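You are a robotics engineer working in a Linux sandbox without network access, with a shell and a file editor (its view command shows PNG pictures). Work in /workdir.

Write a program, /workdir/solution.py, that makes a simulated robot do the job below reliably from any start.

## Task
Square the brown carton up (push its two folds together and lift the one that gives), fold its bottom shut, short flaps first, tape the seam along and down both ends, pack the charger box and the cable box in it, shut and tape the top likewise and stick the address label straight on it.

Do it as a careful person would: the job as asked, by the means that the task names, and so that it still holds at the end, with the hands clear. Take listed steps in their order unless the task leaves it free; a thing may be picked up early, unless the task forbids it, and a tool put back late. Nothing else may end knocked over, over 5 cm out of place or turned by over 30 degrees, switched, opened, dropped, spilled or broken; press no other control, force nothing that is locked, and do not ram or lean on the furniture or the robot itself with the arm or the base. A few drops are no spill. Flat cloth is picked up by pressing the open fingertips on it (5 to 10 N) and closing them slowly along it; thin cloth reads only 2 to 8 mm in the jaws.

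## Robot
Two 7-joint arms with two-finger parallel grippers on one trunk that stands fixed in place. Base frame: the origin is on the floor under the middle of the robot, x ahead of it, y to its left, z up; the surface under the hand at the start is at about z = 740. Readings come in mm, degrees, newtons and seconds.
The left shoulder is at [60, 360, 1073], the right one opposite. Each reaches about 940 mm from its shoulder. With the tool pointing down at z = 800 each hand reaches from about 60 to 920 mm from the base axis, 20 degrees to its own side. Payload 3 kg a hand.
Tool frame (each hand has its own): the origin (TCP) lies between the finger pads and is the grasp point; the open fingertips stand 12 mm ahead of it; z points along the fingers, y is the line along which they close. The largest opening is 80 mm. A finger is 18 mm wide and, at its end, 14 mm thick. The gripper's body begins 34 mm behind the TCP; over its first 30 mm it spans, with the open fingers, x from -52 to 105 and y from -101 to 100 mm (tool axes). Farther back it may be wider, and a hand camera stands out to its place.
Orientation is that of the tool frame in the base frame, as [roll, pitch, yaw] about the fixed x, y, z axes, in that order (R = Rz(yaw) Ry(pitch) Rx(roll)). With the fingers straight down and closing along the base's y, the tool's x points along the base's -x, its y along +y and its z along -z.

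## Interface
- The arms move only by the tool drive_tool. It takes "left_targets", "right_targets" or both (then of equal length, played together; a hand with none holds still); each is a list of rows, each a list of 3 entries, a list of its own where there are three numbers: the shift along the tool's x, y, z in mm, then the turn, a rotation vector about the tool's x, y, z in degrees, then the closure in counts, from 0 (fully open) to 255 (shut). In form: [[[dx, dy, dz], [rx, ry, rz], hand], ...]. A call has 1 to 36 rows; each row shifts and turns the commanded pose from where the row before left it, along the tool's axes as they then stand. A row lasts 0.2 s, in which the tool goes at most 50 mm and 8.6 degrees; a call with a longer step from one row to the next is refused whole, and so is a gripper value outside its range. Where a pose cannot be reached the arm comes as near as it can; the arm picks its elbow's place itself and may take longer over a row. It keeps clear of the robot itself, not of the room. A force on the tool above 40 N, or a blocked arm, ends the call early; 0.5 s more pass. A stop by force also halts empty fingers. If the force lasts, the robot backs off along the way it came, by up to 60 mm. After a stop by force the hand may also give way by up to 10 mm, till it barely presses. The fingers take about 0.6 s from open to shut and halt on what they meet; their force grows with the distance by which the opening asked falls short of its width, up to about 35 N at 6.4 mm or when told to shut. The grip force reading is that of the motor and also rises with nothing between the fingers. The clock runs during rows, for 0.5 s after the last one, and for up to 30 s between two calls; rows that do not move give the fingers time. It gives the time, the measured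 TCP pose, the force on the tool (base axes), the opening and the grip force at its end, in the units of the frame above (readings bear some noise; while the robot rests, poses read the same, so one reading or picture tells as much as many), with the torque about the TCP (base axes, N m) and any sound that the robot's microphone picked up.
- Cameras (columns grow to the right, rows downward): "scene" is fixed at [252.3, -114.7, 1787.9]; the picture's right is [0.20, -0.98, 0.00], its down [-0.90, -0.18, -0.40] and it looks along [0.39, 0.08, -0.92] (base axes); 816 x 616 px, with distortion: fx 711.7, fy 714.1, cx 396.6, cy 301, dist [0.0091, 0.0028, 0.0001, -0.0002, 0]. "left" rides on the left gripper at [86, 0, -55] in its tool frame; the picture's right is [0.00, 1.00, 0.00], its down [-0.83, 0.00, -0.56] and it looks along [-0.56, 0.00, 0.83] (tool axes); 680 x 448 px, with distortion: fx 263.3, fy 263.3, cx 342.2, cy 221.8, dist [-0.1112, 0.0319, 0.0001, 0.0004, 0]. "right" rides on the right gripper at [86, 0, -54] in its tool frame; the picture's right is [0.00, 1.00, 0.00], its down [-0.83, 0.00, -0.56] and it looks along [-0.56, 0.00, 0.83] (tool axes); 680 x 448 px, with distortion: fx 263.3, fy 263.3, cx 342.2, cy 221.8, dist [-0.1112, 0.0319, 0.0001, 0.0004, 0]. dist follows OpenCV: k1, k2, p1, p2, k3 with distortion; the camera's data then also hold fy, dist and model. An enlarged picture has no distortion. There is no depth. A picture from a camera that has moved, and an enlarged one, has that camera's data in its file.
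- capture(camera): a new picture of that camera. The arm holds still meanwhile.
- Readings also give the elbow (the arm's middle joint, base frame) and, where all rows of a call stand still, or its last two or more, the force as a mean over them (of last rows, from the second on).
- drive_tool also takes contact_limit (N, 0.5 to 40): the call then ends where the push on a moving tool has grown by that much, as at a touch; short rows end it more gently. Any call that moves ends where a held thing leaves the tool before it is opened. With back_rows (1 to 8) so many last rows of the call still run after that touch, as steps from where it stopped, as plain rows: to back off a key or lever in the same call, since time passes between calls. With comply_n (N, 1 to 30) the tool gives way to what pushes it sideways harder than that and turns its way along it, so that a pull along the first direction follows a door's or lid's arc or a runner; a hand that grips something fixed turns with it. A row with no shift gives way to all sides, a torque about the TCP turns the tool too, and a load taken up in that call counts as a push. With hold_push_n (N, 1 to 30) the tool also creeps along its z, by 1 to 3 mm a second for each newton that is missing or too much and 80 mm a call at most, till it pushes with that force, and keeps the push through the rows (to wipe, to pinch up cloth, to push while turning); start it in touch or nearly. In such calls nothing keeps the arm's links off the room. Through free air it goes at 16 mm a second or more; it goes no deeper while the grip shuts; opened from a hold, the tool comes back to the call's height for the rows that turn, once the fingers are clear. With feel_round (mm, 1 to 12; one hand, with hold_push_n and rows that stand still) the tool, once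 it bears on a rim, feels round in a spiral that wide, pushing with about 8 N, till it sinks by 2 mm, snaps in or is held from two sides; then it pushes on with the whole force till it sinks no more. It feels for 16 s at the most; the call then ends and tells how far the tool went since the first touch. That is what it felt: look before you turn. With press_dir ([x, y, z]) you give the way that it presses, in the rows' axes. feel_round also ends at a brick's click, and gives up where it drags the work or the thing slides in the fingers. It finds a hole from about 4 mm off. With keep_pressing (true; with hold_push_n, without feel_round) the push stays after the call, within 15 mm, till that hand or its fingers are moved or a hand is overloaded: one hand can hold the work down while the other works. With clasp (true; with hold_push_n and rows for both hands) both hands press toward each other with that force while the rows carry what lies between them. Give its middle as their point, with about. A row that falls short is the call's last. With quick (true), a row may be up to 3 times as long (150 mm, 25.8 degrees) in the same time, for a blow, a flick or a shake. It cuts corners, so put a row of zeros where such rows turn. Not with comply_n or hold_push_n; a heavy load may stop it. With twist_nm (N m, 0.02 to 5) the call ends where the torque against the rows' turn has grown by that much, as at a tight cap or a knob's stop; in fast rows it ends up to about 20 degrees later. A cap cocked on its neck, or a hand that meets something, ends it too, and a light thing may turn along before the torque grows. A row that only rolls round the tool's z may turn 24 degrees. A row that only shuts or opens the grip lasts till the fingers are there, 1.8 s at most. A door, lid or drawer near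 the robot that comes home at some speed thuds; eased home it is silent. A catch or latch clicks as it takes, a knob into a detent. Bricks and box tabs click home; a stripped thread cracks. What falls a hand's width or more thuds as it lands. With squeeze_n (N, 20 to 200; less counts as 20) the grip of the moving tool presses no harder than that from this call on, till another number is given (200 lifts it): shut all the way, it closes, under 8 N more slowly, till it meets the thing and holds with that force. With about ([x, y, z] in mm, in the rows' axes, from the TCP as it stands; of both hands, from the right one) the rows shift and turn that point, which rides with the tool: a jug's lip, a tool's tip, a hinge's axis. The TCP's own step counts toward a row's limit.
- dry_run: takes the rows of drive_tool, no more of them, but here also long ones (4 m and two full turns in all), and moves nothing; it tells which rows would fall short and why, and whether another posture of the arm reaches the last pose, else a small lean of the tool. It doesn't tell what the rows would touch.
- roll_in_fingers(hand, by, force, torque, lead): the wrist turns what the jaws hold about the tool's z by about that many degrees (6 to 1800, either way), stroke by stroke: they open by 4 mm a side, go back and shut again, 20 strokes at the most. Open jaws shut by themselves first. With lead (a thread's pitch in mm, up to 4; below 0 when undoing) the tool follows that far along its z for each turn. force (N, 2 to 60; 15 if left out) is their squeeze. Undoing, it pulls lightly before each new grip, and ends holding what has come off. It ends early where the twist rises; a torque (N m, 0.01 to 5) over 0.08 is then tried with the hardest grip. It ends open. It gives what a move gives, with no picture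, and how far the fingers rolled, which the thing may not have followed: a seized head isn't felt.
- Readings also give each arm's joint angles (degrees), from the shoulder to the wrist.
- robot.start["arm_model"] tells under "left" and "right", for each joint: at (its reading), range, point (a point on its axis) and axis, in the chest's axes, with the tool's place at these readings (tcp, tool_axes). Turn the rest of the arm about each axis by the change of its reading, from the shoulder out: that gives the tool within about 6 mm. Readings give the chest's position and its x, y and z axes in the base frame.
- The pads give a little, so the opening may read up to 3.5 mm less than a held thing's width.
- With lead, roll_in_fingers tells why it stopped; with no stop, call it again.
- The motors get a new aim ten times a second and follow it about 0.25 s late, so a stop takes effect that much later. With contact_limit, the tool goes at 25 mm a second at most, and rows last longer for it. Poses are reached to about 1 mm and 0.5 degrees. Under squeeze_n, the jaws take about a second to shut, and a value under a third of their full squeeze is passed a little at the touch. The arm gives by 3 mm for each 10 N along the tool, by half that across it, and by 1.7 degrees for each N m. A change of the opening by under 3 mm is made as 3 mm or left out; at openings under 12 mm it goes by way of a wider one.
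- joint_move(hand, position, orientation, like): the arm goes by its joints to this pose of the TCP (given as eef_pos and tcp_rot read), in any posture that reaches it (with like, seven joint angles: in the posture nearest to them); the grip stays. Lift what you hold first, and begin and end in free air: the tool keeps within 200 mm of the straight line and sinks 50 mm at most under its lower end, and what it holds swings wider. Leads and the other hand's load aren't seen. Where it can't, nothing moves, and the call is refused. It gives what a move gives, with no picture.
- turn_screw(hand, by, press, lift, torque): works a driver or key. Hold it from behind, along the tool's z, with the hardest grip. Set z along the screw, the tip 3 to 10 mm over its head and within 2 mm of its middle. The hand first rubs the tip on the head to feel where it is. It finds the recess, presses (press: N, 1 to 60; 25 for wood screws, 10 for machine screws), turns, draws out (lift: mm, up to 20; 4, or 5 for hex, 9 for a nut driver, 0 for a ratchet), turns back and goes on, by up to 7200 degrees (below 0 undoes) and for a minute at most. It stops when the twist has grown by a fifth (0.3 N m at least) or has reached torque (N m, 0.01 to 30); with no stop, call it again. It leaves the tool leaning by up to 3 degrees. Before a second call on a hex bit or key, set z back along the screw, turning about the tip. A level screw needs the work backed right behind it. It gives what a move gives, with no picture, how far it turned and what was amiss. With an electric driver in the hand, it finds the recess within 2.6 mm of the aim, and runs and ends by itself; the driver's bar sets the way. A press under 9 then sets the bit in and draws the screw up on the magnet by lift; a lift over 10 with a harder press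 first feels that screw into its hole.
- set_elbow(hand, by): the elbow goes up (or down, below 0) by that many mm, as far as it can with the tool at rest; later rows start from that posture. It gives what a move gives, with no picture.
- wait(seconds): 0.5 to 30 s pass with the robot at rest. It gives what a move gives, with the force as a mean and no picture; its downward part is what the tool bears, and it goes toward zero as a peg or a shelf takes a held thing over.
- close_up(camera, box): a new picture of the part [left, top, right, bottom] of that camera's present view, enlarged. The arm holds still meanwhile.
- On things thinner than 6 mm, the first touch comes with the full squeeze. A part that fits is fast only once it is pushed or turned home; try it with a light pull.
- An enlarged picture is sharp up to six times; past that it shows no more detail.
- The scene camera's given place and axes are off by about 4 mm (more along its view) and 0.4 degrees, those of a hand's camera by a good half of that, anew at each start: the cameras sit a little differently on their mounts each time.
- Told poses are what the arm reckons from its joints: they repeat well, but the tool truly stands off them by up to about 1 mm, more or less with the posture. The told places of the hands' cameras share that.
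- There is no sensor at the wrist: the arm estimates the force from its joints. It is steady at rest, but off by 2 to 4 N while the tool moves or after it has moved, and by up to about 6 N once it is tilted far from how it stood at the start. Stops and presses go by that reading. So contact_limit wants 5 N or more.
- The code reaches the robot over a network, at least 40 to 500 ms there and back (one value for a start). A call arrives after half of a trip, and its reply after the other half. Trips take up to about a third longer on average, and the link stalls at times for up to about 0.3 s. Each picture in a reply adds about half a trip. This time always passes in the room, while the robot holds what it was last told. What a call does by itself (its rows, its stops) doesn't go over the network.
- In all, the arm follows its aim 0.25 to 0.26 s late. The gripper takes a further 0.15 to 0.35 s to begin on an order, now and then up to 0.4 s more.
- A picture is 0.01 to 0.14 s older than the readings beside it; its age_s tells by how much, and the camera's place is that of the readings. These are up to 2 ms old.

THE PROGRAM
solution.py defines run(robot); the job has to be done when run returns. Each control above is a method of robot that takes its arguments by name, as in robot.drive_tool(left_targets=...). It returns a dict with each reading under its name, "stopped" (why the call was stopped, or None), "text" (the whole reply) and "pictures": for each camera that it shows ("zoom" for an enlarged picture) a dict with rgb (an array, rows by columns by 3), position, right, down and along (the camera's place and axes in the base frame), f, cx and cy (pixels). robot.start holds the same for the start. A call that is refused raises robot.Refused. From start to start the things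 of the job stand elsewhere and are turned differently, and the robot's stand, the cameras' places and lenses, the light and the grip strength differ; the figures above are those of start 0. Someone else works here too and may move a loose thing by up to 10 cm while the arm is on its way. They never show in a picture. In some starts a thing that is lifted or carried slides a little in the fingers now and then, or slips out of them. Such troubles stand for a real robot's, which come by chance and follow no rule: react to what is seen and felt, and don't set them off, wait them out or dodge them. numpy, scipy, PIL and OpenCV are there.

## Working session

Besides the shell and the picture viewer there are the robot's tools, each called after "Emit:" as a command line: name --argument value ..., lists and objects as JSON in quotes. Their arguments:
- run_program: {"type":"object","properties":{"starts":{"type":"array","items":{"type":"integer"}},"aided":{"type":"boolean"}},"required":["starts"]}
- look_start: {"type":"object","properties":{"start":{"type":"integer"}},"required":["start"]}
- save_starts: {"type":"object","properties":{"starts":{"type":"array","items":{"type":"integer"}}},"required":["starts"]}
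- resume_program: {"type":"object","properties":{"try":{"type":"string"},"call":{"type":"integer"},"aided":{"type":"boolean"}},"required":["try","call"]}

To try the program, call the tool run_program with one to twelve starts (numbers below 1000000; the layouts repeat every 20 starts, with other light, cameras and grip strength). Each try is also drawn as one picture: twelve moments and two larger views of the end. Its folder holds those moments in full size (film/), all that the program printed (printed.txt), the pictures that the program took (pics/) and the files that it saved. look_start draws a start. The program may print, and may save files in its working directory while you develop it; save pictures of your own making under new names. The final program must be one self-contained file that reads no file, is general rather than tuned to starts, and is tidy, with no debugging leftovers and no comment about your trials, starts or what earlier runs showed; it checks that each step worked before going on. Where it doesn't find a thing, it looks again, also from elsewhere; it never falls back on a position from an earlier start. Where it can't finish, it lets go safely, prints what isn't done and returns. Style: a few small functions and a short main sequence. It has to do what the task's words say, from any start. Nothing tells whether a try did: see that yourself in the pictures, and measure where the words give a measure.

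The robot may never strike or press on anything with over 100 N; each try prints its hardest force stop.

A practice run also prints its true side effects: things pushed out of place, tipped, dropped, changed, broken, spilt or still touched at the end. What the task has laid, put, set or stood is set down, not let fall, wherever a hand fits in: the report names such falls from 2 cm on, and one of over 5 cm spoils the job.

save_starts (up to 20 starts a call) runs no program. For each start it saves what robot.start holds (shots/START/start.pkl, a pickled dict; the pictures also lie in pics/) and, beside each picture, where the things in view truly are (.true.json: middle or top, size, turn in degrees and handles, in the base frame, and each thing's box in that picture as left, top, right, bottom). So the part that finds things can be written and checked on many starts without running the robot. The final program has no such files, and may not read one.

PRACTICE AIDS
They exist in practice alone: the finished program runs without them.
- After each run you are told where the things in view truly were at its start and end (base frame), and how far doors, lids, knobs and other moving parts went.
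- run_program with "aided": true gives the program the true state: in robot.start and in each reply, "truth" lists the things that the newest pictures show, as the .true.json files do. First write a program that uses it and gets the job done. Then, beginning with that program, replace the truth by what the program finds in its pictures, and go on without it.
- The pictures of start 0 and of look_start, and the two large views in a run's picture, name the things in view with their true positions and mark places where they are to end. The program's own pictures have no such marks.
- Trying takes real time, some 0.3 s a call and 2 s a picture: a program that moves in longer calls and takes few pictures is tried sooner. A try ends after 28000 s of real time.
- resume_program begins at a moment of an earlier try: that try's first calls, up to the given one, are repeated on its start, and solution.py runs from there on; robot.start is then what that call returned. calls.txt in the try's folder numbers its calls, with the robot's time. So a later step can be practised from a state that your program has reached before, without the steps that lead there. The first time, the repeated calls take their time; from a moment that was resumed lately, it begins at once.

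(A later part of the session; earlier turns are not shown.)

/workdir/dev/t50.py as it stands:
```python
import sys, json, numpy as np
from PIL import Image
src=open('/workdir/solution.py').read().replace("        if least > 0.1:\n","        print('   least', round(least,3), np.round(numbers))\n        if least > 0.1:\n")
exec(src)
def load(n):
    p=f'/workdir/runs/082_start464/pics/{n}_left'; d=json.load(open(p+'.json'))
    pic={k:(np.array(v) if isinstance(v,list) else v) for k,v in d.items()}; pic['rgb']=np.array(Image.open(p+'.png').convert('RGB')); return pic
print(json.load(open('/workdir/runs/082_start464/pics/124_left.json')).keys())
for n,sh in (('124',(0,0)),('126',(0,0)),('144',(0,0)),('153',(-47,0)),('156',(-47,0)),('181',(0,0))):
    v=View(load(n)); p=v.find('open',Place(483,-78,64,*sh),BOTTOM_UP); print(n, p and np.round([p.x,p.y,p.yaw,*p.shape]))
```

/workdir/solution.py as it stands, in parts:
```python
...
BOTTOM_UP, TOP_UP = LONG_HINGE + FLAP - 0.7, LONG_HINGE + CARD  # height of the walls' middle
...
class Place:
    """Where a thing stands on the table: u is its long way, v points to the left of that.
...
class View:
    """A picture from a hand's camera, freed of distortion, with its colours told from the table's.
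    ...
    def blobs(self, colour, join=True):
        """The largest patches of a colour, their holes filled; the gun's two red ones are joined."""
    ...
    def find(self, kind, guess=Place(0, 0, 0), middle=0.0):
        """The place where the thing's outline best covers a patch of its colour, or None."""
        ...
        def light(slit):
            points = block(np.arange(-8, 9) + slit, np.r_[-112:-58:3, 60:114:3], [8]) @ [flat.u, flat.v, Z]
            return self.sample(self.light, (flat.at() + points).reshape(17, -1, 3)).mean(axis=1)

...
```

View /workdir/pics/v1.png

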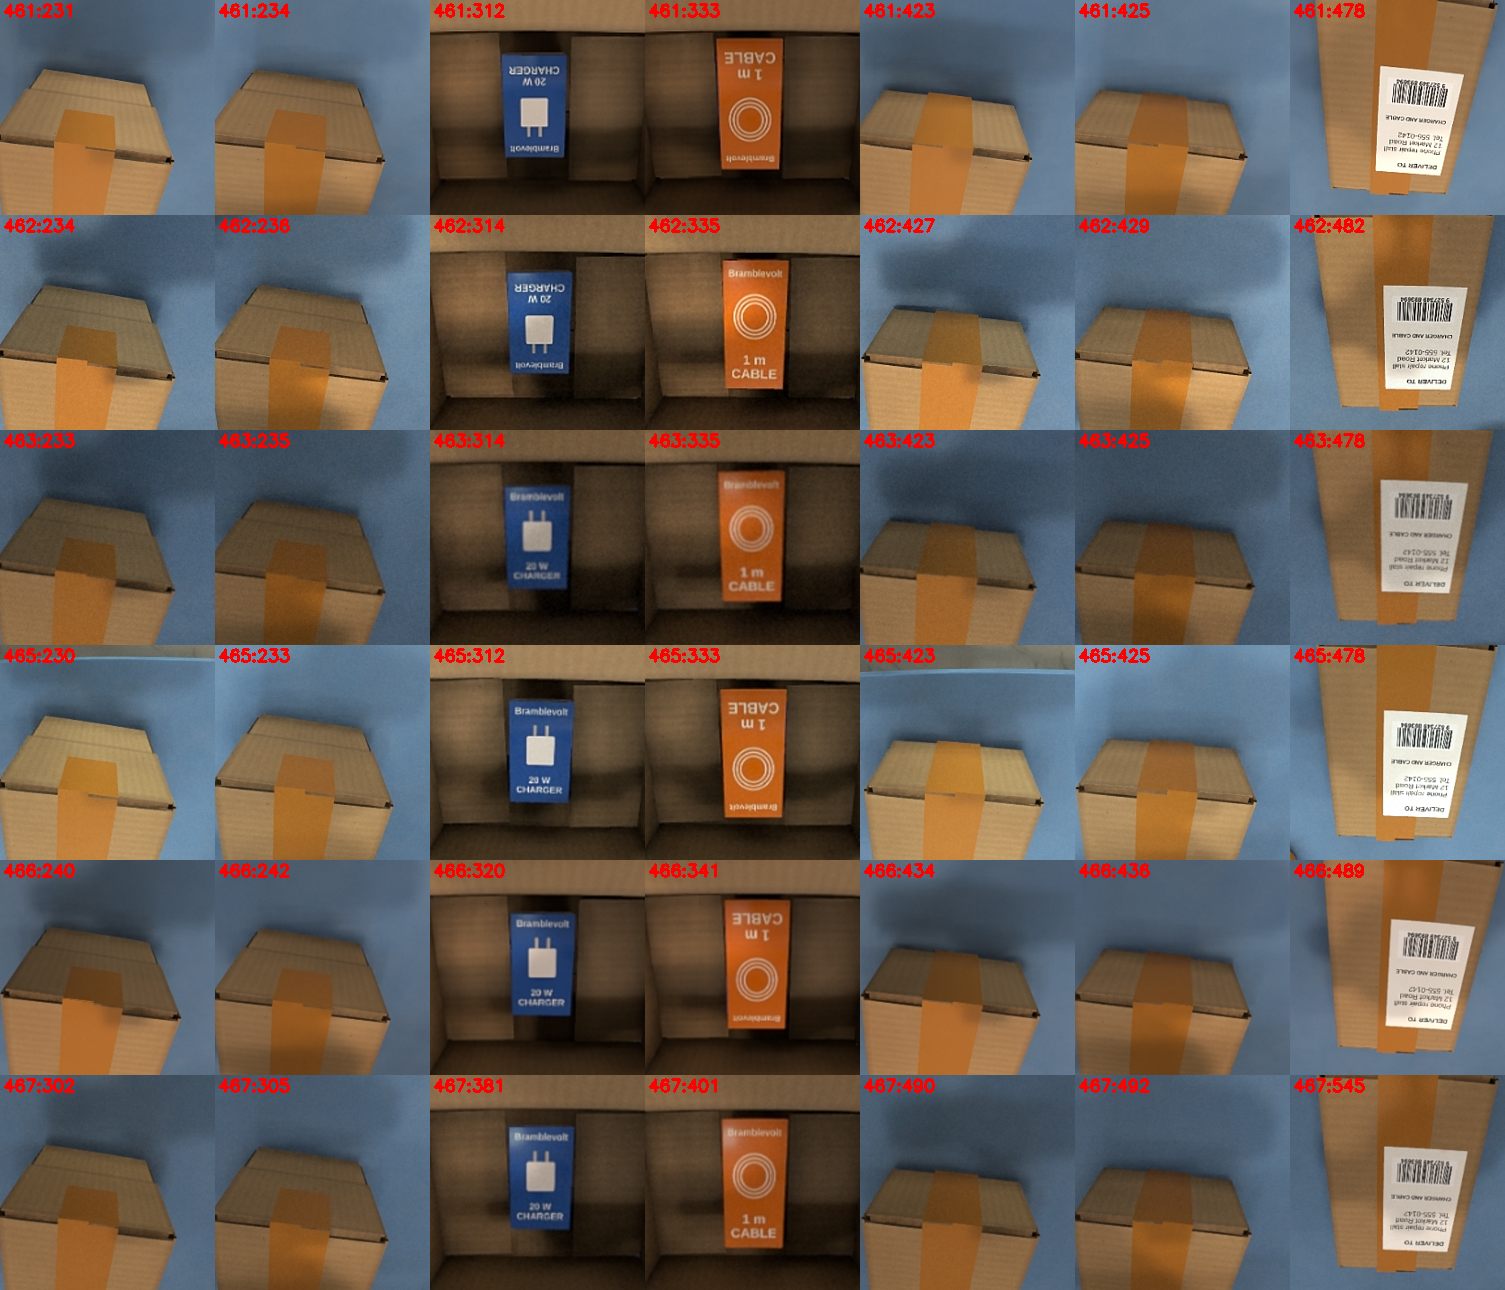

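View /workdir/pics/v2.png

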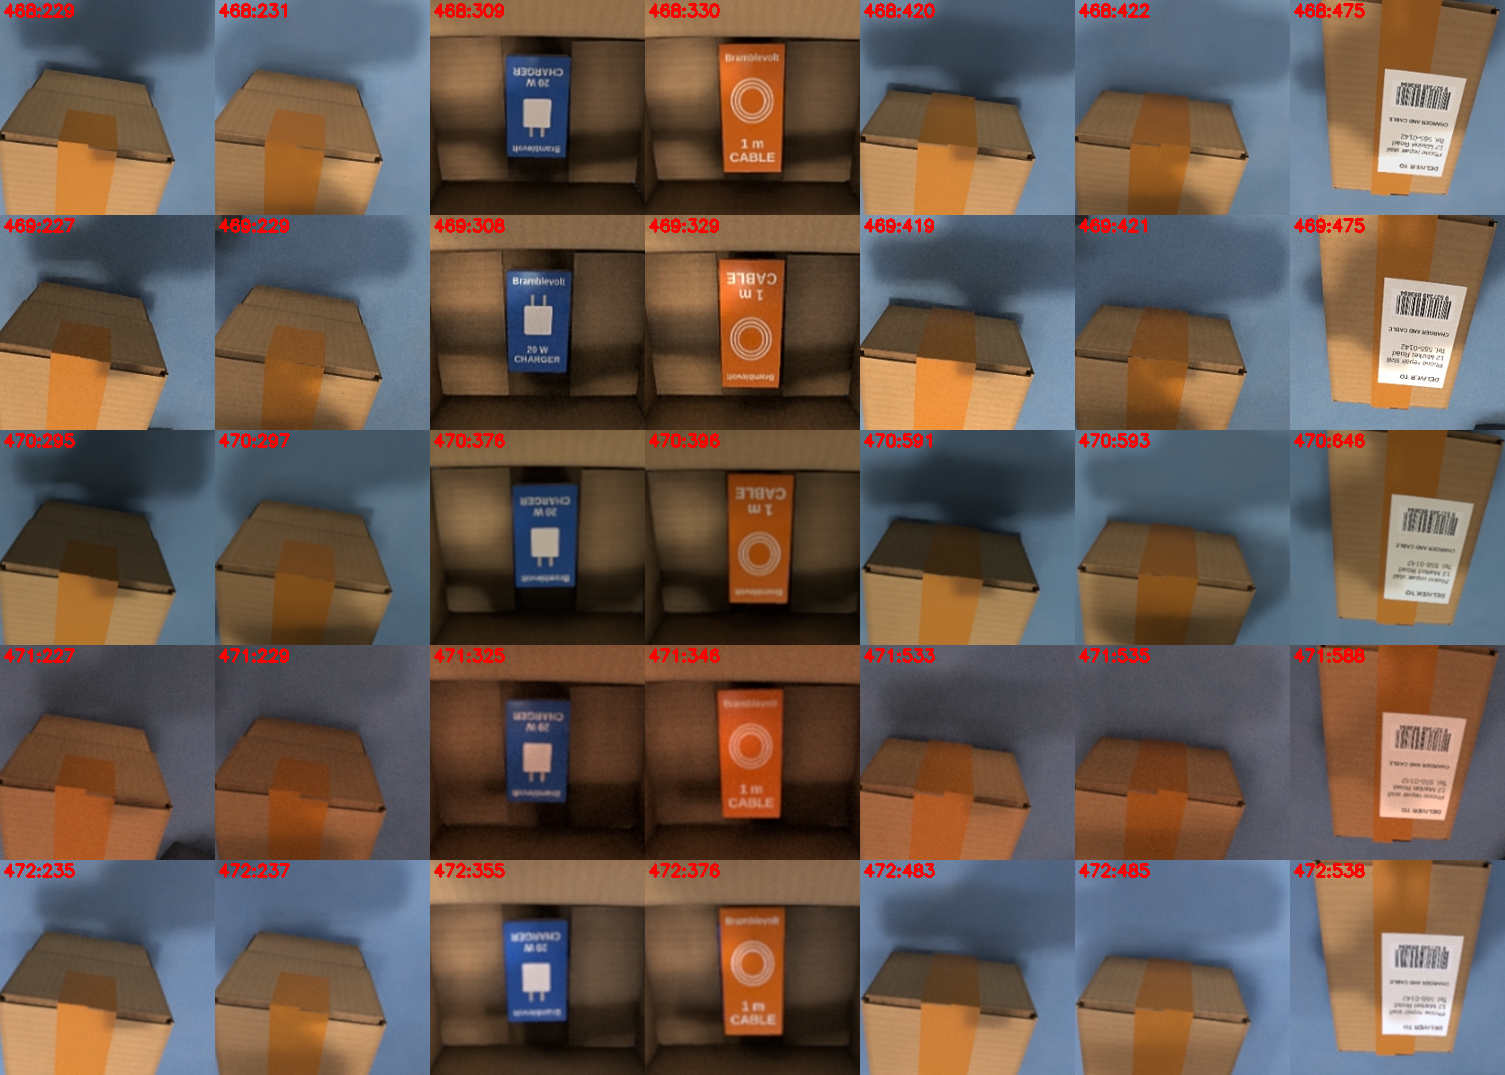

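```bash
cd /workdir/runs/082_start464/pics; python - <<'EOF'
from PIL import Image, ImageDraw
W=Image.new('RGB',(3*600,2*396))
for i,n in enumerate(('126_left','130_left','144_left','148_left','153_left','156_left')):
    im=Image.open(n+'.png').resize((600,396)); ImageDraw.Draw(im).text((5,5),n,fill='yellow'); W.paste(im,(i%3*600,i//3*396))
W.save('/workdir/pics/m2.png')
EOF
```

```text
(no output)
```

View /workdir/pics/m2.png

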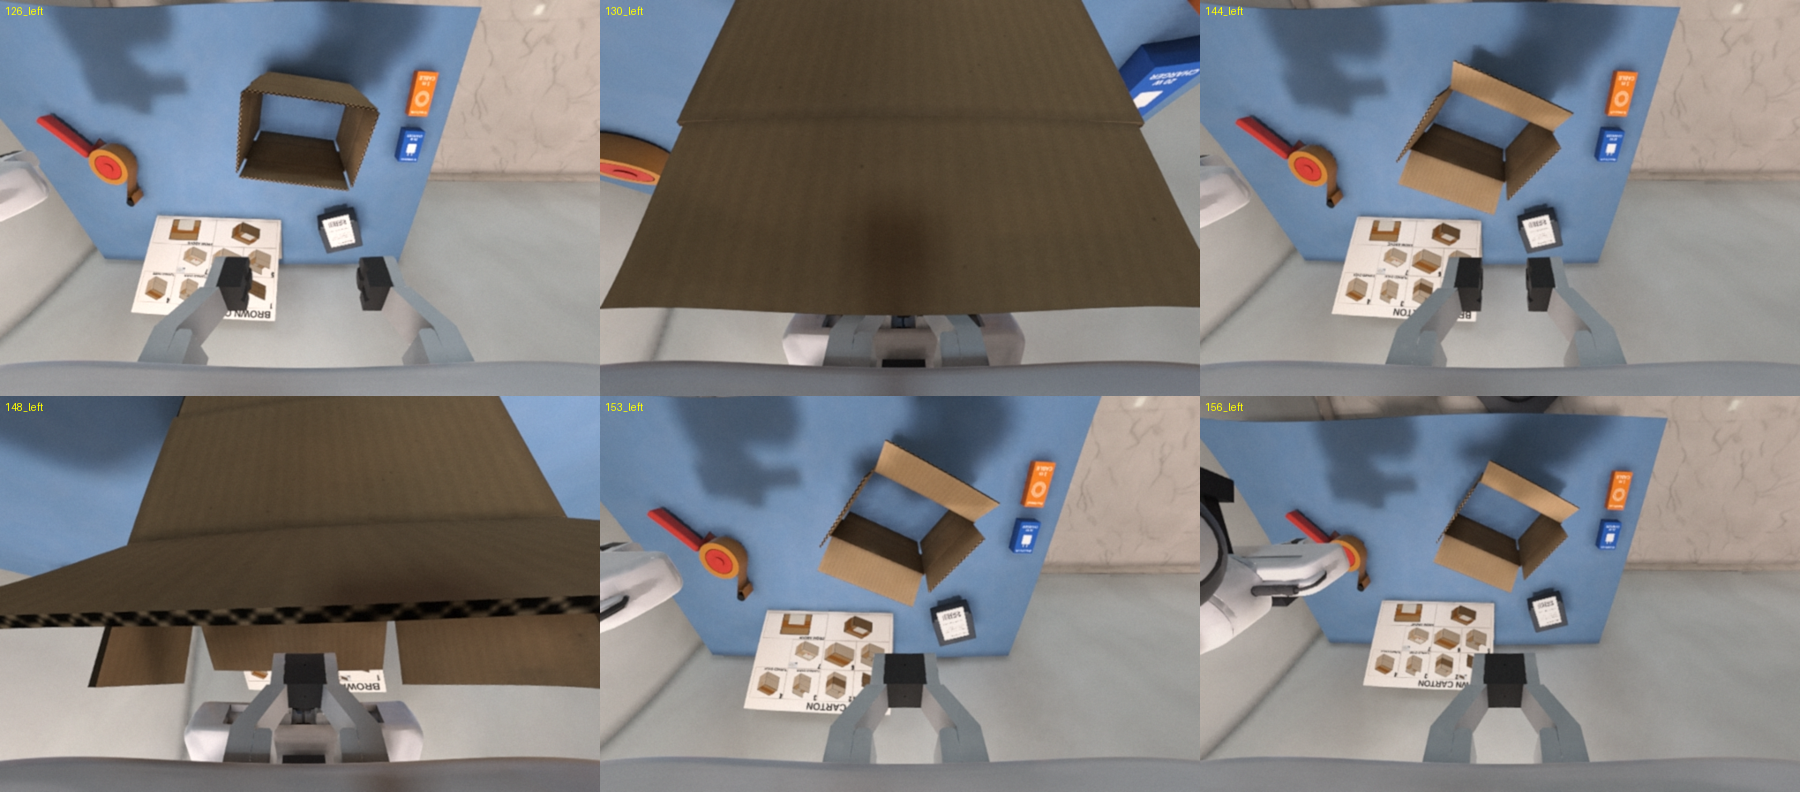

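```bash
cd /workdir/dev; cat > t51.py <<'EOF'
exec(open('t50.py').read().split("print(json.load")[0])
import cv2
ims=[]
for n in ('144','153','156','158','160','163'):
    v=View(load(n)); b=v.blobs('card')
    im=cv2.cvtColor(np.max(b,axis=0) if b else np.zeros(v.light.shape,np.uint8),cv2.COLOR_GRAY2BGR); cv2.putText(im,n,(5,20),0,.7,(0,0,255),2); ims.append(im[:,100:580])
    print(n, v.find('open',Place(483,-75,61,-47,0),BOTTOM_UP) is not None)
cv2.imwrite('/workdir/pics/m2.png',np.vstack([np.hstack(ims[:3]),np.hstack(ims[3:])]))
EOF
timeout 100 python t51.py; cmp final_082.py /workdir/solution.py && echo same
```

```text
   least 0.074 [483. -75.  61. -37.   5.]
144 True
153 False
156 False
158 False
   least 0.077 [487. -94.  69.  -8.  18.]
160 True
163 False
same
```

View /workdir/pics/m2.png

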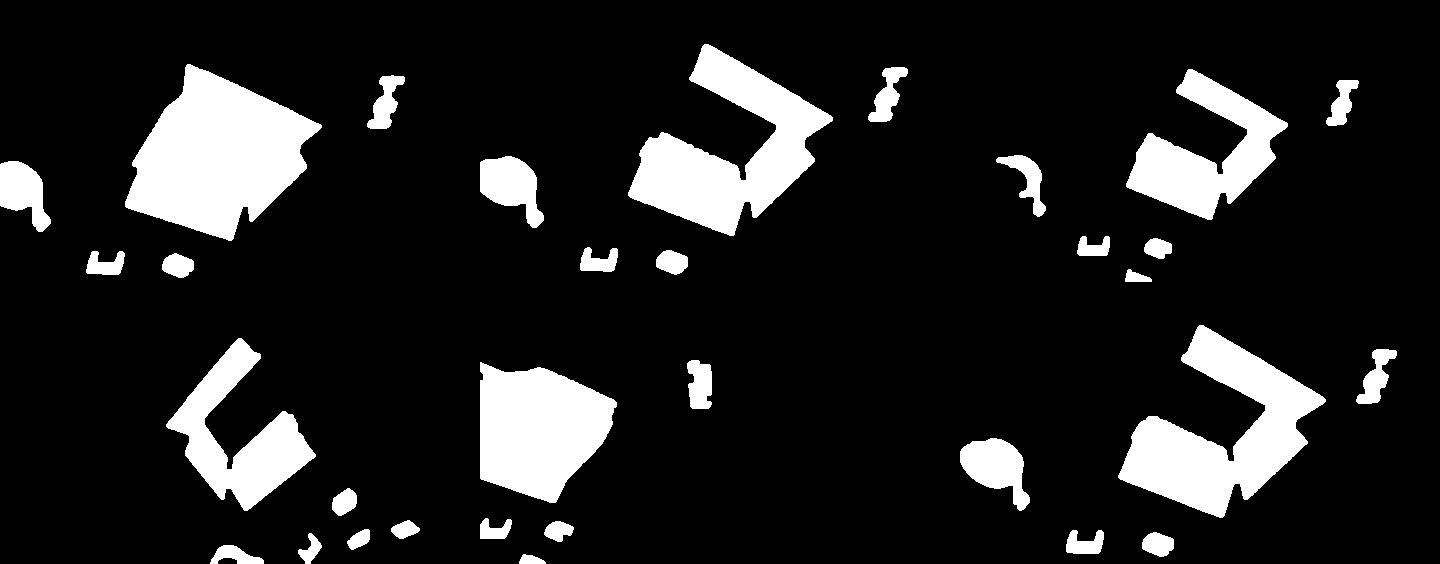

